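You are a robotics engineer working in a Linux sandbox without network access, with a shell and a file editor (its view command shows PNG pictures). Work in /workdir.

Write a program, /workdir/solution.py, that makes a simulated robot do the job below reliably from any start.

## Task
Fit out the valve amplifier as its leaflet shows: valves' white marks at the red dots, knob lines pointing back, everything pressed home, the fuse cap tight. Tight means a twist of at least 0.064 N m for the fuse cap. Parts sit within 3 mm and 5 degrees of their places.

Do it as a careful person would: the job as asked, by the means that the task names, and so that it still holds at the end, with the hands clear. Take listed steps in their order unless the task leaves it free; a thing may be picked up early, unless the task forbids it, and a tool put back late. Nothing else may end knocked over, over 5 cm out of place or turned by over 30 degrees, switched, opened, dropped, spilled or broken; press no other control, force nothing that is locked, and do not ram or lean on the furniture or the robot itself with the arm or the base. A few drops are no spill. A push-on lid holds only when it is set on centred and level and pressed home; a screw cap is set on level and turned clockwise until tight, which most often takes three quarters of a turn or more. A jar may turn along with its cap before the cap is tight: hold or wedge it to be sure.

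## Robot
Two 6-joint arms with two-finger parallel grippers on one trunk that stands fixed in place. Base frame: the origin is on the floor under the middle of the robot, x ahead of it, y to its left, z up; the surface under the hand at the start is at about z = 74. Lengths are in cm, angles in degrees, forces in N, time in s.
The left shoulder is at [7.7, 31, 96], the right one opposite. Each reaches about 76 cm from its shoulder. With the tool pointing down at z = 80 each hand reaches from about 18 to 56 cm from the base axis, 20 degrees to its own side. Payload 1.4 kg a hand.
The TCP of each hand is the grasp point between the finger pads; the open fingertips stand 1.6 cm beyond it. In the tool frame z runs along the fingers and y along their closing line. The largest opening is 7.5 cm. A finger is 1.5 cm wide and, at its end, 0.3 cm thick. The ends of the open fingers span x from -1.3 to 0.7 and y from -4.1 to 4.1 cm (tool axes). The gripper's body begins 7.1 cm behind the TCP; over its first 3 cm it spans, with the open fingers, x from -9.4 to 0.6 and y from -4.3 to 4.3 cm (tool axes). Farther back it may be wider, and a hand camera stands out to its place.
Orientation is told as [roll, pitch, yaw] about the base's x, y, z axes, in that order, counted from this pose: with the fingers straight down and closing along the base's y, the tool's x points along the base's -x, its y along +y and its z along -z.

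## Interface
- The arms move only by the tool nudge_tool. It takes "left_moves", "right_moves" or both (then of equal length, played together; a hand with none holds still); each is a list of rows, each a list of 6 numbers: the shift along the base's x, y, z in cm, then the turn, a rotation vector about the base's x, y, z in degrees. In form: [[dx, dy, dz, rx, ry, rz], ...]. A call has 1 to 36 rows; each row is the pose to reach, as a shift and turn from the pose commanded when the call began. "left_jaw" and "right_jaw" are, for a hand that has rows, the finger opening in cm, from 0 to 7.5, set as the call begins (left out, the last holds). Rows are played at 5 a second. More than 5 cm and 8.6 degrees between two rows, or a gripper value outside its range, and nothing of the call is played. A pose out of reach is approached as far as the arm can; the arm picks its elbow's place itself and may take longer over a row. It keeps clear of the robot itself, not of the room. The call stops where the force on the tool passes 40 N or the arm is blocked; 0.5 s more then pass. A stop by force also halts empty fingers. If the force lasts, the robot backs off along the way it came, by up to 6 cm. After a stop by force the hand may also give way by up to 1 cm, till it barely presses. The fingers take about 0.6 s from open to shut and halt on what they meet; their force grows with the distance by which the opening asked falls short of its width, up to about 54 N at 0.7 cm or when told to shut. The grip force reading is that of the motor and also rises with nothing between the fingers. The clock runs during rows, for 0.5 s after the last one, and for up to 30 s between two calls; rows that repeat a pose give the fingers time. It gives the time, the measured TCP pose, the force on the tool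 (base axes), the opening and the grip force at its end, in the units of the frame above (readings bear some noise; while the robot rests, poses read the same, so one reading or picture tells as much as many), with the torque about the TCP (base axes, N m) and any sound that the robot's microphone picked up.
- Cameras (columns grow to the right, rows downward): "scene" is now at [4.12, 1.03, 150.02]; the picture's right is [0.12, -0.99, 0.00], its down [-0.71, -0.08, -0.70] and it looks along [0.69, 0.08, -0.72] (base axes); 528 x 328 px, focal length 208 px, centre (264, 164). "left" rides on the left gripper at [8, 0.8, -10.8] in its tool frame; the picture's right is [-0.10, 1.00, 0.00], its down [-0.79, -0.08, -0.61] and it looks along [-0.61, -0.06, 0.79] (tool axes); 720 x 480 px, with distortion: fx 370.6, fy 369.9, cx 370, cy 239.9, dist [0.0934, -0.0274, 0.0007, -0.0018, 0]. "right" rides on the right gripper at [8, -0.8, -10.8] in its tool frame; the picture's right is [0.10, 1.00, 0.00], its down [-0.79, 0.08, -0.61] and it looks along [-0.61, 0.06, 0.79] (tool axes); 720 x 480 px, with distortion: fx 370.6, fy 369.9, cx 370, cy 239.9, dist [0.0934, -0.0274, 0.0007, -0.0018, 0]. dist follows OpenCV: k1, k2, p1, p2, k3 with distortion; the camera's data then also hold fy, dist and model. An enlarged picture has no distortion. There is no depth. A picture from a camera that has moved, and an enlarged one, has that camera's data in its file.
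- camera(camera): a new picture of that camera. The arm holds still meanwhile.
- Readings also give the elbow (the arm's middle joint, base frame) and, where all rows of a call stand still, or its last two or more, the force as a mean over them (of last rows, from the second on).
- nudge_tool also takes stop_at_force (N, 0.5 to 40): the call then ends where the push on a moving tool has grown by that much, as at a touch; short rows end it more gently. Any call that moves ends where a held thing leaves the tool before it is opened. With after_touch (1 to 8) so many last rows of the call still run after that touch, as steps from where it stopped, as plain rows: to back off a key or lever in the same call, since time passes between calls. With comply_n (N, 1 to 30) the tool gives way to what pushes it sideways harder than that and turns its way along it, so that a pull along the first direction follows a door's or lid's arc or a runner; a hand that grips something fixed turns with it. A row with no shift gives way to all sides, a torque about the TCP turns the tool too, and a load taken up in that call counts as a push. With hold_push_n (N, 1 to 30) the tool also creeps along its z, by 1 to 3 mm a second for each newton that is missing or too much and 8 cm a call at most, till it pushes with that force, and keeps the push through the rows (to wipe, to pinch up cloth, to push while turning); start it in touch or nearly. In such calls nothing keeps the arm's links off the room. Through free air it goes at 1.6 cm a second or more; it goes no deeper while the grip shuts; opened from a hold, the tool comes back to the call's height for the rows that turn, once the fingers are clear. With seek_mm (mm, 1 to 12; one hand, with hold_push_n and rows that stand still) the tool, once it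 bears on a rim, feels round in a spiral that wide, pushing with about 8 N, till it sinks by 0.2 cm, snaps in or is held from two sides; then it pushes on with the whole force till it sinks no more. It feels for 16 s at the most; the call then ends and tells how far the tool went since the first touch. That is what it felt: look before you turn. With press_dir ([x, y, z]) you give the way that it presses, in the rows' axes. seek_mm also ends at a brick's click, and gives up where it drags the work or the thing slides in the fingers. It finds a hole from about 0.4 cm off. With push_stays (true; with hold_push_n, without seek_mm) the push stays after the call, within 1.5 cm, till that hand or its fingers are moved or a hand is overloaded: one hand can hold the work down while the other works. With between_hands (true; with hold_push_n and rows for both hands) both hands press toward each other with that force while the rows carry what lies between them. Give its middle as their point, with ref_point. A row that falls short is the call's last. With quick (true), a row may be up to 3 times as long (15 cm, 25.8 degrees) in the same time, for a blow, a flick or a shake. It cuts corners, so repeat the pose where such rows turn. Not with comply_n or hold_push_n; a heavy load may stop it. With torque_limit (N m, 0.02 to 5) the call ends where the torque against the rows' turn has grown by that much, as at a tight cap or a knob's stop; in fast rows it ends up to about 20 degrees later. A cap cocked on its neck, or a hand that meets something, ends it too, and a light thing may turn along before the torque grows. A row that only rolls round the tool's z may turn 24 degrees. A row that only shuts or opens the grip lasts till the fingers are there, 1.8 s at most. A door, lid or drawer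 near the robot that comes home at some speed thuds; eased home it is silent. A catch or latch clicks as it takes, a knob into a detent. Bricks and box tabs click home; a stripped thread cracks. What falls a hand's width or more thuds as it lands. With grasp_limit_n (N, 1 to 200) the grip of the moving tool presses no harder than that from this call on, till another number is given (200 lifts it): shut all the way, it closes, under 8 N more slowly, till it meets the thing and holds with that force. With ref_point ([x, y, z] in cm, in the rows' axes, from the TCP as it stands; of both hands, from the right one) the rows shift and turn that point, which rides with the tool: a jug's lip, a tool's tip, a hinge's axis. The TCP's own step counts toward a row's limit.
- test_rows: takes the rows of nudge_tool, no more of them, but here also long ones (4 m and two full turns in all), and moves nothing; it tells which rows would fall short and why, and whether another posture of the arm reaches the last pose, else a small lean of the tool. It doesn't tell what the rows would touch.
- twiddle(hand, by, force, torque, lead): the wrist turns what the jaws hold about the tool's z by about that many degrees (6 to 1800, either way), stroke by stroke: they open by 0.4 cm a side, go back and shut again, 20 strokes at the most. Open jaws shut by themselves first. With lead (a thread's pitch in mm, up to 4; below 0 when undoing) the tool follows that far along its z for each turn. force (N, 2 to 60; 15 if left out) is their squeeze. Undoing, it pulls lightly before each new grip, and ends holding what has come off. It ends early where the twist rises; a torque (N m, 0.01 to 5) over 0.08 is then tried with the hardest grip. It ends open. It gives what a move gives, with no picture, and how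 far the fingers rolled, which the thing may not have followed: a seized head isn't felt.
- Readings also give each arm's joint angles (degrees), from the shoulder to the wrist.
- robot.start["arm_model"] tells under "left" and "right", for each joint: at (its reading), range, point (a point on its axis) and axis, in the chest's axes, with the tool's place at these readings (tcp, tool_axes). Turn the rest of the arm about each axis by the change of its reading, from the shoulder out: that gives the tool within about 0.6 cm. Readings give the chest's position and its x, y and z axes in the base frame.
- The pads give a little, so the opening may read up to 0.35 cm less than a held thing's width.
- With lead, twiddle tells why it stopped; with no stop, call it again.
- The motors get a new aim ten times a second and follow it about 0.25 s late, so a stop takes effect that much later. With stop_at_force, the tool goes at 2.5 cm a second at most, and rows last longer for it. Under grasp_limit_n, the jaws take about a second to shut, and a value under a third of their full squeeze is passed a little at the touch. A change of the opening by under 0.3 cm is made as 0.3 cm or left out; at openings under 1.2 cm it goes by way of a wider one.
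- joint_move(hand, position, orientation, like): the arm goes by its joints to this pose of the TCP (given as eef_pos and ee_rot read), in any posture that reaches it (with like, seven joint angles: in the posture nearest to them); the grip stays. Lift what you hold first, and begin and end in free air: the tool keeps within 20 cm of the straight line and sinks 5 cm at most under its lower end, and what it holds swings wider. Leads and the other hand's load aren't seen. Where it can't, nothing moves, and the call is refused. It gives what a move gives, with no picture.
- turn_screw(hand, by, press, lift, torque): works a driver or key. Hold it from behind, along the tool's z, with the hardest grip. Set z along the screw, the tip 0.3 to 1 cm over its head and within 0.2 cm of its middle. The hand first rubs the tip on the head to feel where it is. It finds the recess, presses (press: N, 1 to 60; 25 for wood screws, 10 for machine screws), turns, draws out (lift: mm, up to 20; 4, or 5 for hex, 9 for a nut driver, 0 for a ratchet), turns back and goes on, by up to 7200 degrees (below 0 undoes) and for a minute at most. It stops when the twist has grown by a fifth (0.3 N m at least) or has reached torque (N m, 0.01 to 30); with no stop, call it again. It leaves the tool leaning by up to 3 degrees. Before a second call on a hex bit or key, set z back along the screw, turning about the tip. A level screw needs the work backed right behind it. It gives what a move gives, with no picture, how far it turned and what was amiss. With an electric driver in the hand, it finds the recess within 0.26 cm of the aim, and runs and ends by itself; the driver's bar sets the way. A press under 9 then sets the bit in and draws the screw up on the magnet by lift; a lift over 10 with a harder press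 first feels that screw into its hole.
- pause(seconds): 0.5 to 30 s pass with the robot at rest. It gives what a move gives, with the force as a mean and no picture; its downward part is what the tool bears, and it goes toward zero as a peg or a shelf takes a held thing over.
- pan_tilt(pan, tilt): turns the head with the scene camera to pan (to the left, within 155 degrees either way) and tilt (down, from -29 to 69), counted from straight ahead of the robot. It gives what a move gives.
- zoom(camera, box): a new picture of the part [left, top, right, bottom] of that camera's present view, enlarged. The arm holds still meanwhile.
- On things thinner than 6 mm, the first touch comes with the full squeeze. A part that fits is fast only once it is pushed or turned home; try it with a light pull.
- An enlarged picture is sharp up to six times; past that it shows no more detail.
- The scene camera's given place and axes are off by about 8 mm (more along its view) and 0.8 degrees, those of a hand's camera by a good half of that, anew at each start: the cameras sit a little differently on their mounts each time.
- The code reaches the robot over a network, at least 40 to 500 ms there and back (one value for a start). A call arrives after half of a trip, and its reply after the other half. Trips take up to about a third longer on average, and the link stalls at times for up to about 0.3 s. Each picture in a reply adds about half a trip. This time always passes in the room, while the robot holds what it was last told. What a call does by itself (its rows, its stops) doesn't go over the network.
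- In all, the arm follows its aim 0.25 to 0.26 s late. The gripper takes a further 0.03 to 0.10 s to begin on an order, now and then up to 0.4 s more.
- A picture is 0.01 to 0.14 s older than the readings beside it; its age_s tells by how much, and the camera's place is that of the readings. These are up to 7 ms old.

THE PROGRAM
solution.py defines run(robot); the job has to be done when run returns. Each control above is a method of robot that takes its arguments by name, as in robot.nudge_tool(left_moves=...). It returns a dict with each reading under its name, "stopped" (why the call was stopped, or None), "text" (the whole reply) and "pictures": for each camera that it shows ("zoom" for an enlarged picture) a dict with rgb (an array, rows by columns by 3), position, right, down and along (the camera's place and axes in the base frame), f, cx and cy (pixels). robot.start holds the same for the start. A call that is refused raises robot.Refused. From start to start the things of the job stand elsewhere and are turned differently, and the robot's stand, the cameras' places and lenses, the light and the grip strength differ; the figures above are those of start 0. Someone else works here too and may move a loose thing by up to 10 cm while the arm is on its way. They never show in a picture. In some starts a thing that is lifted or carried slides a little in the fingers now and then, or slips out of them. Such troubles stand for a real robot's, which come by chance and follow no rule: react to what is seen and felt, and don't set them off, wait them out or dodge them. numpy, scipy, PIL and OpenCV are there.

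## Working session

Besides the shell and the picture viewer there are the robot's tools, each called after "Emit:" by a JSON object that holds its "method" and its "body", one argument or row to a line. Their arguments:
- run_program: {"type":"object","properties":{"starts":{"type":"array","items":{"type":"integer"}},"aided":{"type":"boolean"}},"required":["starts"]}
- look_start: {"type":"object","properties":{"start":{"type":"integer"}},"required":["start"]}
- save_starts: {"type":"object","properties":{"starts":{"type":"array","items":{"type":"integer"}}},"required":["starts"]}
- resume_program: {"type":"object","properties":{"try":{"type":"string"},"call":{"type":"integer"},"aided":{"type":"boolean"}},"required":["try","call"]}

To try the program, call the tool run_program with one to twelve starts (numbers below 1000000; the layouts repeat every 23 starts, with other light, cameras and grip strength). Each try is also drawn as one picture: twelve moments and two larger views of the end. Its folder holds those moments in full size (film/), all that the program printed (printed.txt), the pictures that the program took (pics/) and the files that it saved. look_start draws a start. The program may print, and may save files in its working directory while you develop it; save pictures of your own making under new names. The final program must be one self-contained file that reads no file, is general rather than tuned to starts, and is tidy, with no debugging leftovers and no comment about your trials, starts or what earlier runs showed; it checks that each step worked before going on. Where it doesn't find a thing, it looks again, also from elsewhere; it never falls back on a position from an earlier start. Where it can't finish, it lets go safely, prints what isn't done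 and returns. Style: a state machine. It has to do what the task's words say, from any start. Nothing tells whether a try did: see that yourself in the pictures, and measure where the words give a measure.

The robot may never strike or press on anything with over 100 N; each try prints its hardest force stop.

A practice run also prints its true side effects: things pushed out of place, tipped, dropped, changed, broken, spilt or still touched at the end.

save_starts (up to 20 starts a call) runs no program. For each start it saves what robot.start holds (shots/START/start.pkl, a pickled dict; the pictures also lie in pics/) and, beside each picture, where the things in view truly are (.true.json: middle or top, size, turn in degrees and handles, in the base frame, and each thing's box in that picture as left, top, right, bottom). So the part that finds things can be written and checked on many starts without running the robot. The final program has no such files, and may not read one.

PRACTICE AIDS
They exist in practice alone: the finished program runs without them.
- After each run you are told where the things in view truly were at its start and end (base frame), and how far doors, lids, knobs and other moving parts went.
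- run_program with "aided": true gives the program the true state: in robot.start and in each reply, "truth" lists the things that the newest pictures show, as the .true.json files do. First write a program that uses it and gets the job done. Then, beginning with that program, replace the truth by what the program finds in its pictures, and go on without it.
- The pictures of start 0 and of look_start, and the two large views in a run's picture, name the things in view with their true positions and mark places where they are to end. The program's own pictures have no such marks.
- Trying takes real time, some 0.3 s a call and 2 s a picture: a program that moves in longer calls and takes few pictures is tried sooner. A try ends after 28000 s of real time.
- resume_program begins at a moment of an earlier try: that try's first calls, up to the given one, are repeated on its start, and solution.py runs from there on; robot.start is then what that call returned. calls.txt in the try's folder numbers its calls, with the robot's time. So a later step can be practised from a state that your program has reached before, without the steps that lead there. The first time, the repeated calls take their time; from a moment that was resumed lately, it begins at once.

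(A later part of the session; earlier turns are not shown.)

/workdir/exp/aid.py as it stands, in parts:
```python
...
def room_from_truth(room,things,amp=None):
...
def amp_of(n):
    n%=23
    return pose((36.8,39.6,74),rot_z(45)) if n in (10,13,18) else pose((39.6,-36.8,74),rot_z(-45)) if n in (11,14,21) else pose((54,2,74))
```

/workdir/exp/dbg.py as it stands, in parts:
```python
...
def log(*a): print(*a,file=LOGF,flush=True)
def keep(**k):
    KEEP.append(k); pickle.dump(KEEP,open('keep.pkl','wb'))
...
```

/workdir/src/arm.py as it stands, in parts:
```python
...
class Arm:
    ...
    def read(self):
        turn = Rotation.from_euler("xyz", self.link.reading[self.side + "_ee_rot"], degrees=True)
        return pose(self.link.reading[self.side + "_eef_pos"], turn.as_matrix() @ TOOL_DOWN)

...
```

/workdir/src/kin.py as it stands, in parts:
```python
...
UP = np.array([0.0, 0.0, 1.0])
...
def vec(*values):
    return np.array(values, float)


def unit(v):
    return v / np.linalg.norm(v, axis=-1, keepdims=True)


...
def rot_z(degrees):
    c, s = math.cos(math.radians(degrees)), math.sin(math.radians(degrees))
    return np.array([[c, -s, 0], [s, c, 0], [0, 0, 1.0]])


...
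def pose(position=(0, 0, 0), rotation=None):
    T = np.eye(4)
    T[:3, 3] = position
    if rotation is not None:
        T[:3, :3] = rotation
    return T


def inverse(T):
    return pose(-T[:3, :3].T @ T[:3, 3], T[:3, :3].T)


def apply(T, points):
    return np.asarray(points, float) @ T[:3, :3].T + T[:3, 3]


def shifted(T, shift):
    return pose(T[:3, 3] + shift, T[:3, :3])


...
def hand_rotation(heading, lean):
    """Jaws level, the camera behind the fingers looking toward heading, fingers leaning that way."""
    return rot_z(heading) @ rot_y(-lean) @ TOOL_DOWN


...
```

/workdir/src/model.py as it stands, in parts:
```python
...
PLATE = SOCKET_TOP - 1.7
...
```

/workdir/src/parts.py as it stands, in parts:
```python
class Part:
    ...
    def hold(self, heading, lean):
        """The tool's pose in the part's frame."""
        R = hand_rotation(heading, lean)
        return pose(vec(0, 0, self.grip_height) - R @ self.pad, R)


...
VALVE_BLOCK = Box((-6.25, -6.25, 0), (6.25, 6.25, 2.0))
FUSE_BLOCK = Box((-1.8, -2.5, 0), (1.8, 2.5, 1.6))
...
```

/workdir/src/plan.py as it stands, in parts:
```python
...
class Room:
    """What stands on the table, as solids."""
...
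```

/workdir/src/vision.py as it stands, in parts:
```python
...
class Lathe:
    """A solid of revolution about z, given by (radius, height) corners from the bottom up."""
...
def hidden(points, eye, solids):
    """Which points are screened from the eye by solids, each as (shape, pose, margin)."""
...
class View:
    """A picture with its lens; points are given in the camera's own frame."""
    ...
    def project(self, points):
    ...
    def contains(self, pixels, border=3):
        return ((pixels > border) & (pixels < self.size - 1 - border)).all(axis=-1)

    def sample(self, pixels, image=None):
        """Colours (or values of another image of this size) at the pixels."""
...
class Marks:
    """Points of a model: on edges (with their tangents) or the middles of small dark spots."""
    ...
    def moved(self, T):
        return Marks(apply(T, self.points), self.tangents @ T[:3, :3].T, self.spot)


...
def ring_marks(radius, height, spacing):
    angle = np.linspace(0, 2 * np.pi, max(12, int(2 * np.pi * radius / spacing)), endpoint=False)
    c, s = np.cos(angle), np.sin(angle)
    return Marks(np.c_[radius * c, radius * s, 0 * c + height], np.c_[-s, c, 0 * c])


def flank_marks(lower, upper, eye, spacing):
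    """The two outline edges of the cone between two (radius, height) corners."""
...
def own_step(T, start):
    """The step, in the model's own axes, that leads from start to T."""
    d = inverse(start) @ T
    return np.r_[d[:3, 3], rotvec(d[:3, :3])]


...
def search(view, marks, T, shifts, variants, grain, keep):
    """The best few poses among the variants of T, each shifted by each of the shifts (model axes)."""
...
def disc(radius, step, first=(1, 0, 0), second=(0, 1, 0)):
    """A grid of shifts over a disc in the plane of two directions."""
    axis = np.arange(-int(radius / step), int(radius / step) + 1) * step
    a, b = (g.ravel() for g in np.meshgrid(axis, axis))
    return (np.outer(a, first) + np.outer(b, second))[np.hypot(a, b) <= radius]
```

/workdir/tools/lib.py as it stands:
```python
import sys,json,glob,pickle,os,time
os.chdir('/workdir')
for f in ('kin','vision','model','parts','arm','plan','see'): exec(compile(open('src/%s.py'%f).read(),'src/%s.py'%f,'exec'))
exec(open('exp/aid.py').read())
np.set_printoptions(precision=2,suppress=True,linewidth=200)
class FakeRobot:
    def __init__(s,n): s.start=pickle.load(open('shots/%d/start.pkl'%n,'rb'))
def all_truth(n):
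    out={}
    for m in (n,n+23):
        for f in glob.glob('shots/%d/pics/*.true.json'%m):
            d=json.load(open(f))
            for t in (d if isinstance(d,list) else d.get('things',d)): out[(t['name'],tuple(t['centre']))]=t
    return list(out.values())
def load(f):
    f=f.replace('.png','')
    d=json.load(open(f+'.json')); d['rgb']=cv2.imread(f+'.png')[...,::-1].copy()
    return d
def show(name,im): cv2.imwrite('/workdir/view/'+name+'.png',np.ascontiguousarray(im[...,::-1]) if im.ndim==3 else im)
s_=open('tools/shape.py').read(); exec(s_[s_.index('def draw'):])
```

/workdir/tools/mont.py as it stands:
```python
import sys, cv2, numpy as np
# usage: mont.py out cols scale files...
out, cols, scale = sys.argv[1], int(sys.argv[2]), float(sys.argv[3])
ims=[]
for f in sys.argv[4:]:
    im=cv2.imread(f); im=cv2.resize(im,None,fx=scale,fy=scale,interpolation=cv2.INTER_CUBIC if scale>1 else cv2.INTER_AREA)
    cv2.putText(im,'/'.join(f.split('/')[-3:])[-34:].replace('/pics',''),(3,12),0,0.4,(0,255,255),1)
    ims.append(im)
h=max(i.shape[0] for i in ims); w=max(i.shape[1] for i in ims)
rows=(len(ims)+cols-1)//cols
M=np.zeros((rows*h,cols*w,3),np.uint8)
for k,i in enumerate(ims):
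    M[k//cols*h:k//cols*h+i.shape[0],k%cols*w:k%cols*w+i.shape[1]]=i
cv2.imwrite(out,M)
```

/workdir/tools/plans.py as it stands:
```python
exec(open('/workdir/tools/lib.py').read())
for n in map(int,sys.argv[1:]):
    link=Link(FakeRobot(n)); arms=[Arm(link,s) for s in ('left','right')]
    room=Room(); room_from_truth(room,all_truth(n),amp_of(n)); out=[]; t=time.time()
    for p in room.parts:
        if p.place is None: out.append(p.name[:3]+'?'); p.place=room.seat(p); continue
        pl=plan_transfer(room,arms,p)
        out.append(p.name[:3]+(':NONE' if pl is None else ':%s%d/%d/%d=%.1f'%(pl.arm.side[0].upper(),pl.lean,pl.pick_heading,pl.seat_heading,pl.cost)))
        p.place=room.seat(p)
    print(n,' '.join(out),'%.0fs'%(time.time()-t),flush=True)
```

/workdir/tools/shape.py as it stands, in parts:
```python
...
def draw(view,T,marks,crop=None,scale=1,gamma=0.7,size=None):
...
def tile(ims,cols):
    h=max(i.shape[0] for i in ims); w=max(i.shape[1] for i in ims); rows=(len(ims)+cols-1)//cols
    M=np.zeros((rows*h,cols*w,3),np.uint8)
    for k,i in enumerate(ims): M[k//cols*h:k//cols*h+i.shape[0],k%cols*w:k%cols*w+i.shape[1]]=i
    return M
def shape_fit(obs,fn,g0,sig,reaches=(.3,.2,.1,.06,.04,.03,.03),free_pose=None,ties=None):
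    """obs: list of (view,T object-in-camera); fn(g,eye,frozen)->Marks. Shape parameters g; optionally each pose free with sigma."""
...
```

```bash
cd /workdir && for d in $(ls -d runs/* | tail -4); do echo $d; cut -c1-130 $d/log.txt | grep -v "^None"; done
```

```text
runs/013_start10
True [  7.29  -0.85 -10.01]
True [  8.07   0.53 -11.09]
right [21.87 23.58 92.9 ] [ 71.07  40.51  67.3   33.75  77.96 -14.72] 0.4
sight 0.18 356 [0. 0. 0. 0. 0. 0.]
right [21.58 19.1  97.35] [ 69.49  42.94  48.58  63.3   73.12 -31.71] 0.4
sight 0.17 254 [0. 0. 0. 0. 0. 0.]
left [34.82 12.22 99.94] [ 34.03  10.65  87.53  72.77 107.91  62.6 ] 0.4
sight 0.92 281 [-0.38 -0.34  0.11 -0.04 -0.96 -1.85]
right [ 32.12  -2.89 101.09] [46.11 14.49 80.99 64.53 90.38  1.04] 0.4
sight 0.25 371 [0. 0. 0. 0. 0. 0.]
left [53.19 27.05 90.03] [  6.13  32.87  82.12  41.39 107.22  34.17] 0.2
sight 0.0 0 [-0.  0. -0. -0.  0.  0.]
left [27.43 55.   92.74] [-49.69   5.73 110.54  44.86  88.53  -2.62] 0.3
sight 0.7 10 [-0.21 -0.03 -0.08 -0.11  0.33  0.09]
left [25.5  53.84 84.77] [-50.88   8.09 127.39  25.44  87.95  -3.76] 0.3
sight 0.8 51 [-0.15 -0.09  0.07 -0.11 -0.75 -0.3 ]
left [43.7   7.74 83.71] [ 31.7   41.16  80.55  54.83 109.33  77.81] 0.9
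sight 0.86 126 [ 0.11 -0.01 -0.05  0.06 -0.07  0.02]
runs/013_start2
True [  7.11  -0.66 -10.1 ]
True [  8.17   1.12 -11.1 ]
left [ 32.88  21.59 100.4 ] [ 18.36  -6.22 104.83  62.33  96.19  17.32] 0.2
sight 0.93 342 [-0.18  0.53 -0.49  2.06  1.87  2.82]
left [ 21.88  19.59 100.4 ] [ 36.15 -26.69 118.44  69.22  99.62  32.21] 0.3
sight 0.71 360 [-0.05  0.32 -0.06  0.43 -0.08  0.13]
right [ 31.26 -22.83 100.73] [ 16.84 -10.32 107.58  63.53  95.68  15.87] 0.2
sight 0.91 366 [-0.36  0.21  0.09  0.34 -0.58 -0.37]
right [ 20.26 -24.83 100.73] [ 21.04 -33.17 121.36  73.64  97.08  19.48] 0.3
sight 0.59 371 [ 0.03  0.06 -0.03  0.08 -0.11 -0.03]
right [ 42.15 -17.8   92.46] [18.97 17.69 96.88 47.14 96.42 17.49] 0.3
sight 0.95 262 [-0.1  -0.03 -0.13 -0.12  0.01  0.18]
left [53.18 21.76 91.41] [10.84 27.99 85.7  34.   93.14  7.21] 0.2
sight 0.86 78 [ 0.03 -0.45  0.17 -0.5  -0.17 -0.36]
left [54.   21.17 85.  ] [10.31 42.23 75.39 40.16 91.63  7.61] 0.2
sight 0.85 62 [ 0.1  -0.06  0.14 -0.03 -0.01  0.14]
left [34.5  19.97 84.1 ] [ 20.29   5.88 131.04  21.67  94.79  16.97] 0.3
sight 0.88 179 [ 0.14  0.05 -0.04  0.21  0.06  0.27]
right [ 52.43 -34.12  84.4 ] [-5.39 40.58 80.91 39.31 88.23 -5.37] 0.2
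sight 0.0 0 [ 0. -0.  0.  0. -0. -0.]
left [46.4  20.37 83.94] [ 13.61  27.48 102.31  28.03  92.45  10.53] 0.3
sight 0.95 156 [ 0.03 -0.12  0.11 -0.06  0.03 -0.15]
runs/013_start21
True [  7.66  -0.59 -10.41]
True [  8.01   0.83 -10.52]
right [ 32.49 -17.04 100.76] [ 28.14  -1.42  99.16  67.39 103.53  41.37] 0.4
sight 0.96 251 [-0.59  0.74  0.11  3.69 -1.57 -2.55]
left [ 29.15  -0.96 100.66] [53.56 16.82 78.99 64.4  92.92  8.05] 0.4
sight 0.66 360 [-0.36  0.51 -0.52  0.42  1.52  0.21]
left [ 21.29 -24.91  92.72] [ 72.5   43.98  60.78  35.32  79.62 -14.04] 0.4
sight 0.91 258 [ 0.44  0.33 -0.69  0.89 -0.28 -0.29]
no view (-14, -26, 0)
right [ 30.41 -54.07  92.45] [-43.2    9.97 106.42  45.86  92.46  -1.46] 0.4
sight 0.0 0 [-0. -0. -0. -0.  0.  0.]
right [ 53.27 -32.98  93.45] [ -2.44  42.54  56.92  65.01 100.82  23.04] 0.2
sight 0.0 0 [-0. -0. -0. -0.  0.  0.]
right [ 57.58 -25.29  84.64] [  8.39  48.69  68.24  41.11 109.75  31.43] 0.2
sight 0.0 0 [-0. -0. -0. -0.  0.  0.]
right [ 34.51 -12.8   84.52] [ 33.07  20.72 110.91  46.35 110.98  74.3 ] 0.3
sight 0.9 168 [ 0.19 -0.07 -0.19  0.61  0.02 -0.32]
right [ 40.91 -12.1   84.36] [ 29.37  31.93  94.15  50.76 111.12  70.07] 0.3
sight 0.93 127 [-0.03  0.08 -0.03  0.17  0.04  0.08]
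runs/013_start31
True [  7.42  -0.56 -10.33]
True [  7.21   0.41 -10.58]
left [ 31.59  22.2  100.38] [ 17.97  -9.26 107.51  62.65  96.06  16.95] 0.2
sight 0.9 354 [-0.46  0.29 -0.42 -0.29  2.29 -0.11]
left [ 21.53  25.14 100.38] [ 19.08 -33.37 121.97  69.41  92.3    3.65] 0.3
sight 0.55 363 [ 0.03  0.04 -0.05  0.19 -0.04 -0.04]
right [ 31.54 -22.72 100.56] [ 16.87  -9.7  107.46  63.03  95.7   15.9 ] 0.2
sight 0.67 370 [-0.28  0.37  0.53  0.82 -1.7   1.08]
right [ 20.54 -24.72 100.56] [ 20.96 -31.84 121.81  73.13  97.63  20.7 ] 0.3
sight 0.46 371 [-0. -0. -0. -0.  0. -0.]
right [ 39.26 -18.86  92.32] [ 18.7   11.95 105.4   45.53  96.89  18.53] 0.3
sight 0.74 273 [-0.23 -0.08 -0.22 -0.01 -0.02  0.19]
left [54.26 21.1  93.09] [11.41 41.69 57.84 58.81 94.69 10.61] 0.2
sight 0.79 80 [-0.02 -0.13  0.14 -0.42 -0.06 -0.4 ]
left [36.42 25.73 84.17] [  9.24   7.25 129.41  21.65  94.21   8.69] 0.3
sight 0.89 137 [ 0.12 -0.05  0.07  0.08  0.14  0.13]
right [ 54.75 -29.82  84.26] [-0.04 46.63 71.6  43.76 90.7   0.94] 0.2
sight 0.0 0 [ 0.  0.  0.  0. -0. -0.]
left [37.32 19.23 84.01] [ 20.71  12.38 123.7   23.05  97.96  19.45] 0.3
sight 0.9 165 [0.07 0.15 0.01 0.17 0.01 0.24]
```

```bash
cd /workdir && ls runs/013_start10/pics/*.png | tr '\n' ' ' | sed 's/runs.013_start10.pics.//g'; python3 tools/mont.py view/m1.png 3 0.8 $(ls runs/013_start10/pics/*.png | tail -n +5 | head -4) $(ls runs/013_start31/pics/*.png | tail -n +4 | head -5)
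```

```text
000_left.png 000_right.png 000_scene.png 001_zoom.png 005_right.png 008_right.png 012_left.png 016_right.png 019_left.png 021_left.png 024_left.png 028_left.png 
```

View /workdir/view/m1.png

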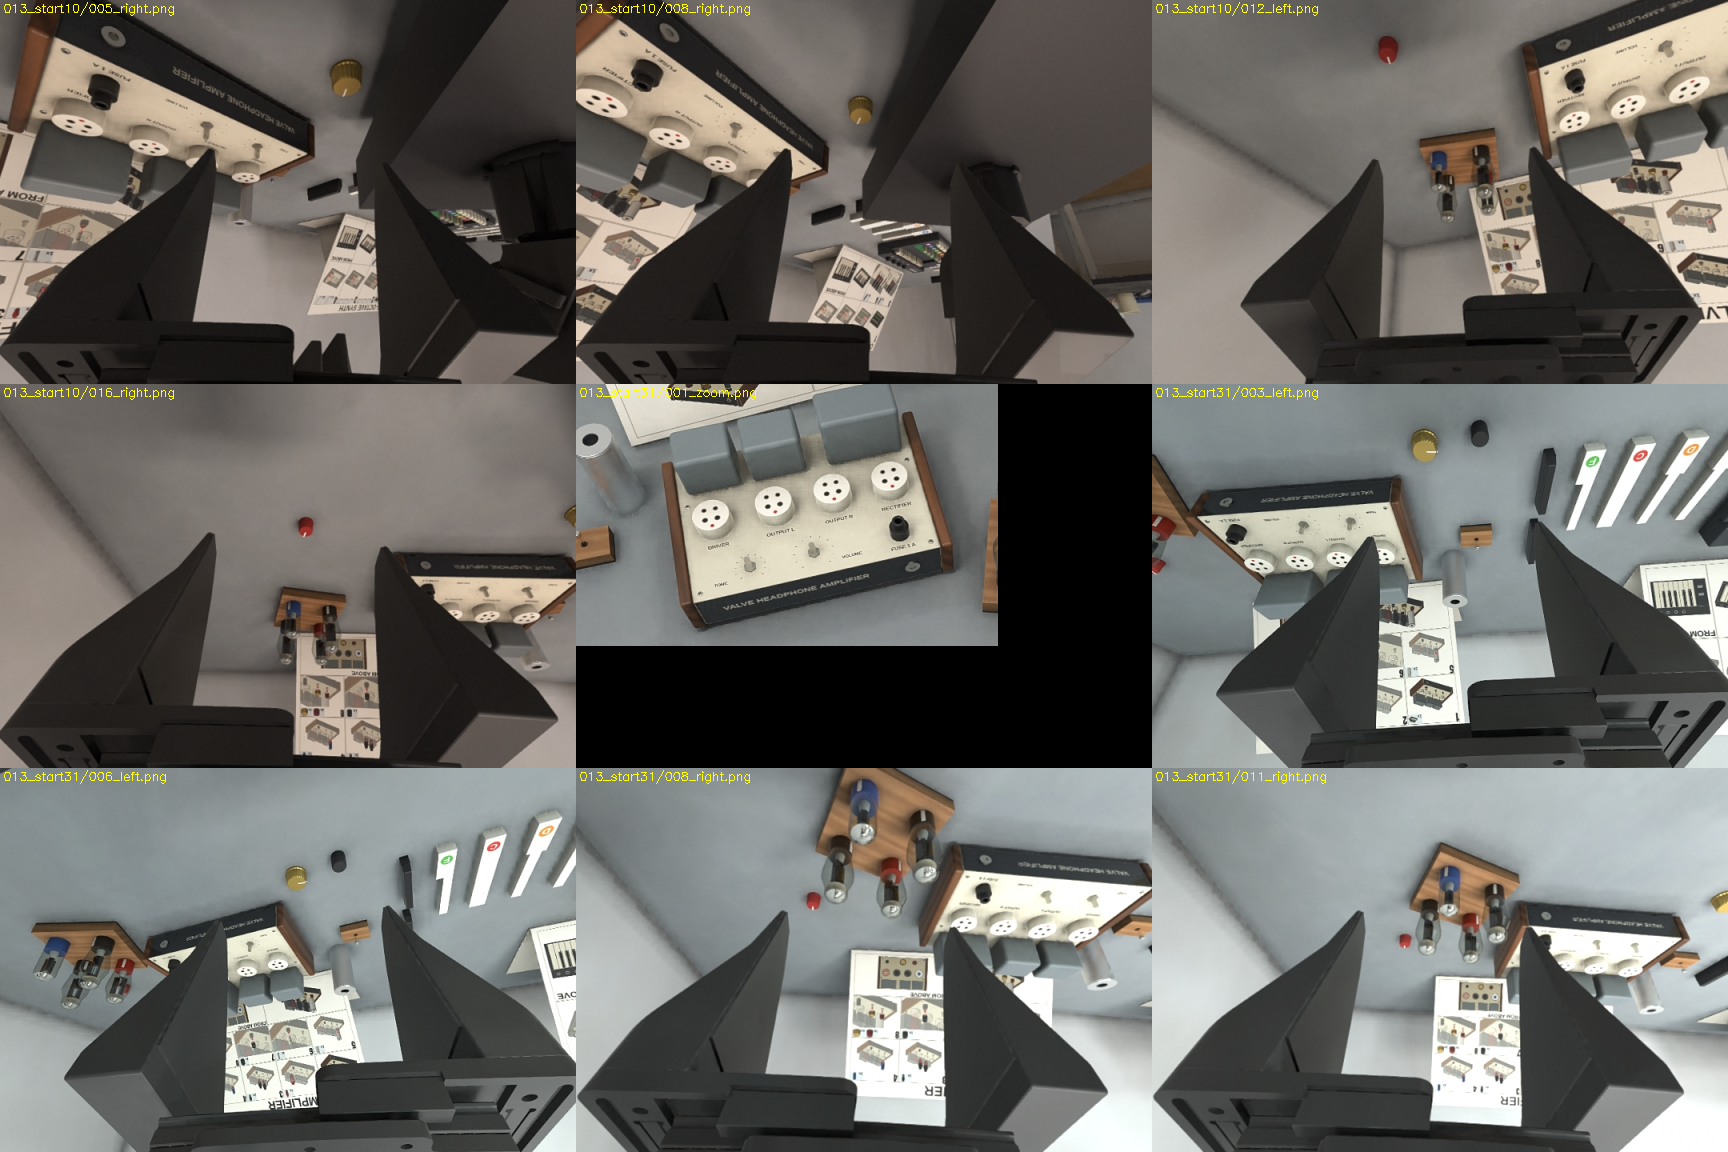

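```bash
cd /workdir && cat >> tools/lib.py <<'EOF'
def kept(run): return pickle.load(open(run+'/keep.pkl','rb'))
def view_of(run,k):
    f=glob.glob(run+'/pics/%03d_*.png'%k['n']); return View(load(f[0]))
def run_truth(run):
    out={}
    for k in kept(run):
        for t in k.get('truth') or []: out[(t['name'],tuple(t['centre']))]=t
    return list(out.values())
EOF
cat > /tmp/a.py <<'EOF'
exec(open('/workdir/tools/lib.py').read())
import collections; S=collections.defaultdict(list)
for run in sorted(glob.glob('runs/013*')):
    n=int(run.split('start')[1]); room=Room(); room_from_truth(room,run_truth(run),amp_of(n)); P={p.name:p.place for p in room.parts}
    for k in kept(run):
        if k['kind']!='sight' or k['support']<.55: continue
        v=view_of(run,k); C=inverse(k['tool']@k['mount'])
        top=v.rgb[:170].reshape(-1,3); sat=np.ptp(top,axis=1)/(top.max(1)+1); ref=np.median(top[sat<.25],axis=0)
        pts={'red':(P['small knob'],(0,0,1)),'gold':(P['large knob'],(0,0,1)),'goldtop':(P['large knob'],(-.5,0,1.9)),'cap':(P['fuse cap'],(0,0,1.3)),'wood':(room.blocks[VALVE_BLOCK],(-5.3,0,2)),'fwood':(room.blocks.get(FUSE_BLOCK),(0,1.5,1.6)),'blue':(P['driver'],(-1,0,1)),'redv':(P['rectifier'],(-1,0,1)),'black':(P['output R'],(-1,0,1)),'plate':(room.amplifier,(-4,3,PLATE)),'front':(room.amplifier,(-8.5,0,1.5)),'cheek':(room.amplifier,(-4,12.6,PLATE)),'shtop':(P['shield'],(1.4,0,9.6)),'hole':(P['shield'],(0,0,9.6))}
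        for name,(T,p) in pts.items():
            if T is None: continue
            c=apply(C@T,p); px=v.project(c)
            if c[2]>5 and v.contains(px) and px[1]<185:
                col=v.sample(px+np.array([[0,0],[1,0],[0,1],[-1,0],[0,-1.]])).mean(0)/ref
                S[name].append(((col[0]-col[1])/(col[0]-col[2]+1e-3),np.ptp(col)/col.max(),col.max(),np.log(col[0]/col[1]),np.log(col[2]/col[1])))
for k,v in S.items():
    v=np.array(v); print('%8s %2d'%(k,len(v)),*['%s %s'%(nm,np.percentile(v[:,i],(10,50,90))) for i,nm in enumerate(('hue','sat','val','lr','lb'))])
EOF
python3 /tmp/a.py
```

```text
Traceback (most recent call last):
  File "/tmp/a.py", line 7, in <module>
    v=view_of(run,k); C=inverse(k['tool']@k['mount'])
  File "<string>", line 23, in view_of
IndexError: list index out of range
```

```bash
cd /workdir && head -8 runs/013_start10/calls.txt; python3 -c "
import pickle
print([(k['kind'],k['n']) for k in pickle.load(open('runs/013_start10/keep.pkl','rb'))])"; cat runs/013_start10/pics/005_right.json | head -c 600
```

```text
1 0.6 s zoom
2 3.1 s nudge_tool
3 8.2 s nudge_tool
4 8.4 s camera
5 10.7 s nudge_tool
6 12.4 s nudge_tool
7 12.6 s camera
8 18.7 s nudge_tool
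[('scene', 1), ('sight', 4), ('sight', 7), ('sight', 10), ('sight', 13), ('sight', 15), ('sight', 17), ('sight', 19), ('sight', 22)]
{"position": [22.6, 10.29, 96.44], "right": [-0.9958, -0.0625, -0.0673], "down": [-0.0789, 0.2097, 0.9746], "along": [-0.0468, 0.9757, -0.2138], "f": 370.6, "cx": 370.0, "cy": 239.9, "fy": 369.9, "dist": [0.0934, -0.0274, 0.0007, -0.0018, 0], "model": "radial", "age_s": 0.115}
```

```bash
cd /workdir && python3 - <<'EOF'
s=open('tools/lib.py').read()
s=s.replace("""    f=glob.glob(run+'/pics/%03d_*.png'%k['n']); return View(load(f[0]))""","""    return View(load(pic_files(run)[k['n']]))
def pic_files(run):
    calls=[int(l.split()[0]) for l in open(run+'/calls.txt') if l.split()[3] in ('camera','zoom')]
    return dict(zip(calls,[f for f in sorted(glob.glob(run+'/pics/*.png'),key=lambda f:int(f.split('/')[-1].split('_')[0])) if '/000_' not in f]))""")
open('tools/lib.py','w').write(s)
EOF
python3 /tmp/a.py
```

```text
     red  5 hue [0.95 0.95 0.96] sat [0.68 0.7  0.71] val [1.   1.06 1.09] lr [1.03 1.11 1.13] lb [-0.11 -0.1  -0.09]
    wood  6 hue [0.54 0.56 0.58] sat [0.48 0.49 0.51] val [0.91 1.25 1.56] lr [0.31 0.33 0.34] lb [-0.38 -0.36 -0.33]
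   plate  8 hue [0.33 0.35 0.55] sat [0.11 0.15 0.17] val [1.59 1.94 2.76] lr [0.05 0.06 0.06] lb [-0.12 -0.11 -0.06]
   fwood  4 hue [0.56 0.57 0.59] sat [0.51 0.53 0.54] val [0.7  0.79 0.95] lr [0.35 0.36 0.36] lb [-0.41 -0.4  -0.35]
    gold 10 hue [0.31 0.32 0.33] sat [0.54 0.56 0.56] val [1.14 1.19 1.28] lr [0.19 0.2  0.2 ] lb [-0.63 -0.62 -0.6 ]
 goldtop  9 hue [0.31 0.32 0.34] sat [0.55 0.56 0.56] val [1.15 1.18 1.25] lr [0.19 0.2  0.21] lb [-0.62 -0.62 -0.6 ]
     cap 10 hue [0.03 0.71 0.97] sat [0.02 0.04 0.05] val [0.3  0.4  0.44] lr [0.02 0.02 0.05] lb [-0.02 -0.01  0.02]
   front  9 hue [0.22 0.45 0.7 ] sat [0.03 0.05 0.06] val [0.28 0.32 0.47] lr [-0.03 -0.02 -0.01] lb [0.02 0.03 0.04]
   cheek  6 hue [0.64 0.65 0.67] sat [0.42 0.44 0.45] val [0.61 0.68 0.93] lr [0.32 0.34 0.35] lb [-0.26 -0.24 -0.21]
    blue  4 hue [-0.03  0.01  0.46] sat [0.16 0.27 0.3 ] val [0.39 0.54 0.87] lr [-0.01  0.01  0.06] lb [0.06 0.32 0.35]
    redv  6 hue [0.36 0.77 0.86] sat [0.16 0.23 0.8 ] val [0.74 0.92 1.54] lr [0.07 0.2  1.16] lb [-0.44 -0.12 -0.06]
   black  6 hue [0.55 0.56 0.62] sat [0.15 0.17 0.4 ] val [0.3  0.7  1.06] lr [0.09 0.11 0.26] lb [-0.26 -0.08 -0.07]
    hole  1 hue [0.49 0.49 0.49] sat [0.09 0.09 0.09] val [0.27 0.27 0.27] lr [-0.04 -0.04 -0.04] lb [0.05 0.05 0.05]
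```

```bash
cd /workdir
cat > /tmp/a.py <<'EOF'
exec(open('/workdir/tools/lib.py').read())
np.set_printoptions(precision=3)
def ring(r,z,n=40): return ring_marks(1,0,6.283/n).moved(np.diag([r,r,1,1])).moved(pose((0,0,z)))
def seg(a,b,n): a,b=vec(*a),vec(*b); return Marks(a+(b-a)*((np.arange(n)+.5)/n)[:,None],unit(b-a))
def flank(lo,hi,eye,n):
    m=Marks(); f=flank_marks(lo,hi,eye,1e9); L=np.hypot(hi[0]-lo[0],hi[1]-lo[1])
    for p,t in zip(f.points,f.tangents): m+=seg(p-t*L*.45,p+t*L*.45,n)
    return m
def fn(g,eye,T,k):
    r,h,rt,sw,s0,s1,sr,pr,pl,px=g
    m=ring(r,0,60)+flank((r,0),(r,h-.1),eye,14)+ring(rt,h,60)
    for s in (-1,1):
        m+=seg((-sr,s*sw,s0),(-sr,s*sw,s1),10); at=vec(px,s*.595,0)
        m+=flank((pr,-pl+.2),(pr,0),eye-at,10).moved(pose(at))
        e=eye-at; u=unit(np.cross(UP,e)); d=unit(np.cross(u,e)); d*=-np.sign(d[2])
        m+=Marks([at+UP*(-pl+pr)+pr*(d*np.cos(a)+u*np.sin(a)) for a in (-.5,-.2,.2,.5)],[-d*np.sin(a)+u*np.cos(a) for a in (-.5,-.2,.2,.5)])
    m+=seg((-sr,-sw*.8,s0),(-sr,sw*.8,s0),3)+seg((-sr,-sw*.8,s1),(-sr,sw*.8,s1),3)
    return m,(~hidden(m.points,eye,[(Lathe([(r,0),(r,h)]),np.eye(4),-.02)]) if k is not None else None)
run='runs/012_start0'; hold=pose((0,0,5.0),hand_rotation(20,25)); obs=[]
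for k in kept(run):
    if k['kind']=='zoom' and len(obs)<2:
        v=view_of(run,k); T=inverse(hold@k['mount']); g0=(1.45,2.2,1.4,.19,.15,1.9,1.47,.19,1.4,-.6)
        m,vis=fn(g0,inverse(T)[:3,3],T,0)
        T=search(v,m[vis],T,disc(.7,.04,inverse(T)[:3,0],inverse(T)[:3,1]),[shifted(T,(0,0,d))@pose(rotation=rot_z(y)) for d in np.arange(-.6,.7,.2) for y in (-3,0,3)],.05,1)[0]
        obs.append((v,T))
g,s,Ts,st=shape_fit(obs,fn,g0,(.001,.2,.1,.05,.1,.1,.02,.03,.2,.001),reaches=(.2,.12,.08,.05,.03,.02,.02),free_pose=(1,1,1,1,1,5))
print(g,s,st,[own_step(T,inverse(hold@k['mount'])) for T in Ts])
ims=[]
for (v,_),T in zip(obs,Ts):
    m,vis=fn(g,inverse(T)[:3,3],T,0); ims.append(draw(v,T,m[vis],scale=1.2))
show('p',tile(ims,2))
EOF
python3 /tmp/a.py
```

```text
[ 1.45   2.148  1.392  0.205  0.189  1.937  1.472  0.183  1.449 -0.6  ] [0.001 0.005 0.004 0.001 0.015 0.015 0.011 0.003 0.008 0.001] [0.81, 0.8] [array([ 0.048, -0.113, -0.326, -0.853, -0.969, -0.048]), array([ 0.054, -0.128, -0.32 , -0.945, -1.086, -0.108])]
```

View /workdir/view/p.png

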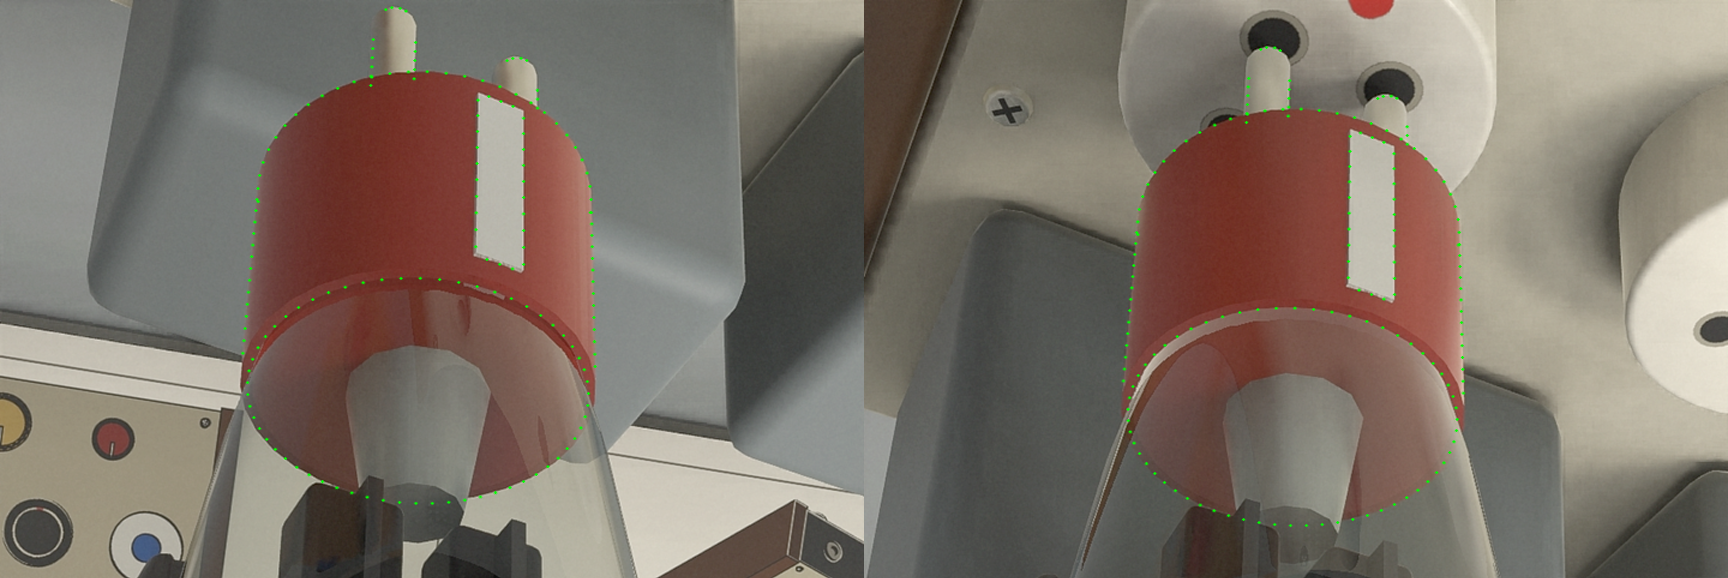

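```bash
cd /workdir; ls; wc -l src/*.py exp/*.py tools/*.py; cat mk.sh
```

```text
__pycache__
exp
mk.sh
pics
runs
shots
solution.py
src
start0
tools
view
  190 src/arm.py
  146 src/kin.py
   60 src/model.py
   68 src/parts.py
  151 src/plan.py
   37 src/see.py
  335 src/vision.py
   18 exp/aid.py
   49 exp/base.py
   11 exp/dbg.py
   20 exp/e1.py
   30 exp/e2.py
   13 exp/e3.py
   30 exp/e4.py
   24 exp/e5.py
   32 exp/e6.py
   20 exp/e7.py
   20 exp/h.py
   56 tools/ba.py
   46 tools/common.py
   31 tools/lib.py
   14 tools/mont.py
   25 tools/parts1.py
   28 tools/parts2.py
   10 tools/plans.py
   15 tools/plot5.py
   42 tools/shape.py
   19 tools/stiff.py
 1540 total
#!/bin/bash
# concatenate parts into solution.py
cd /workdir
out=""
for f in "$@"; do cat $f; echo; echo; done > solution.py
python3 -m py_compile solution.py
```

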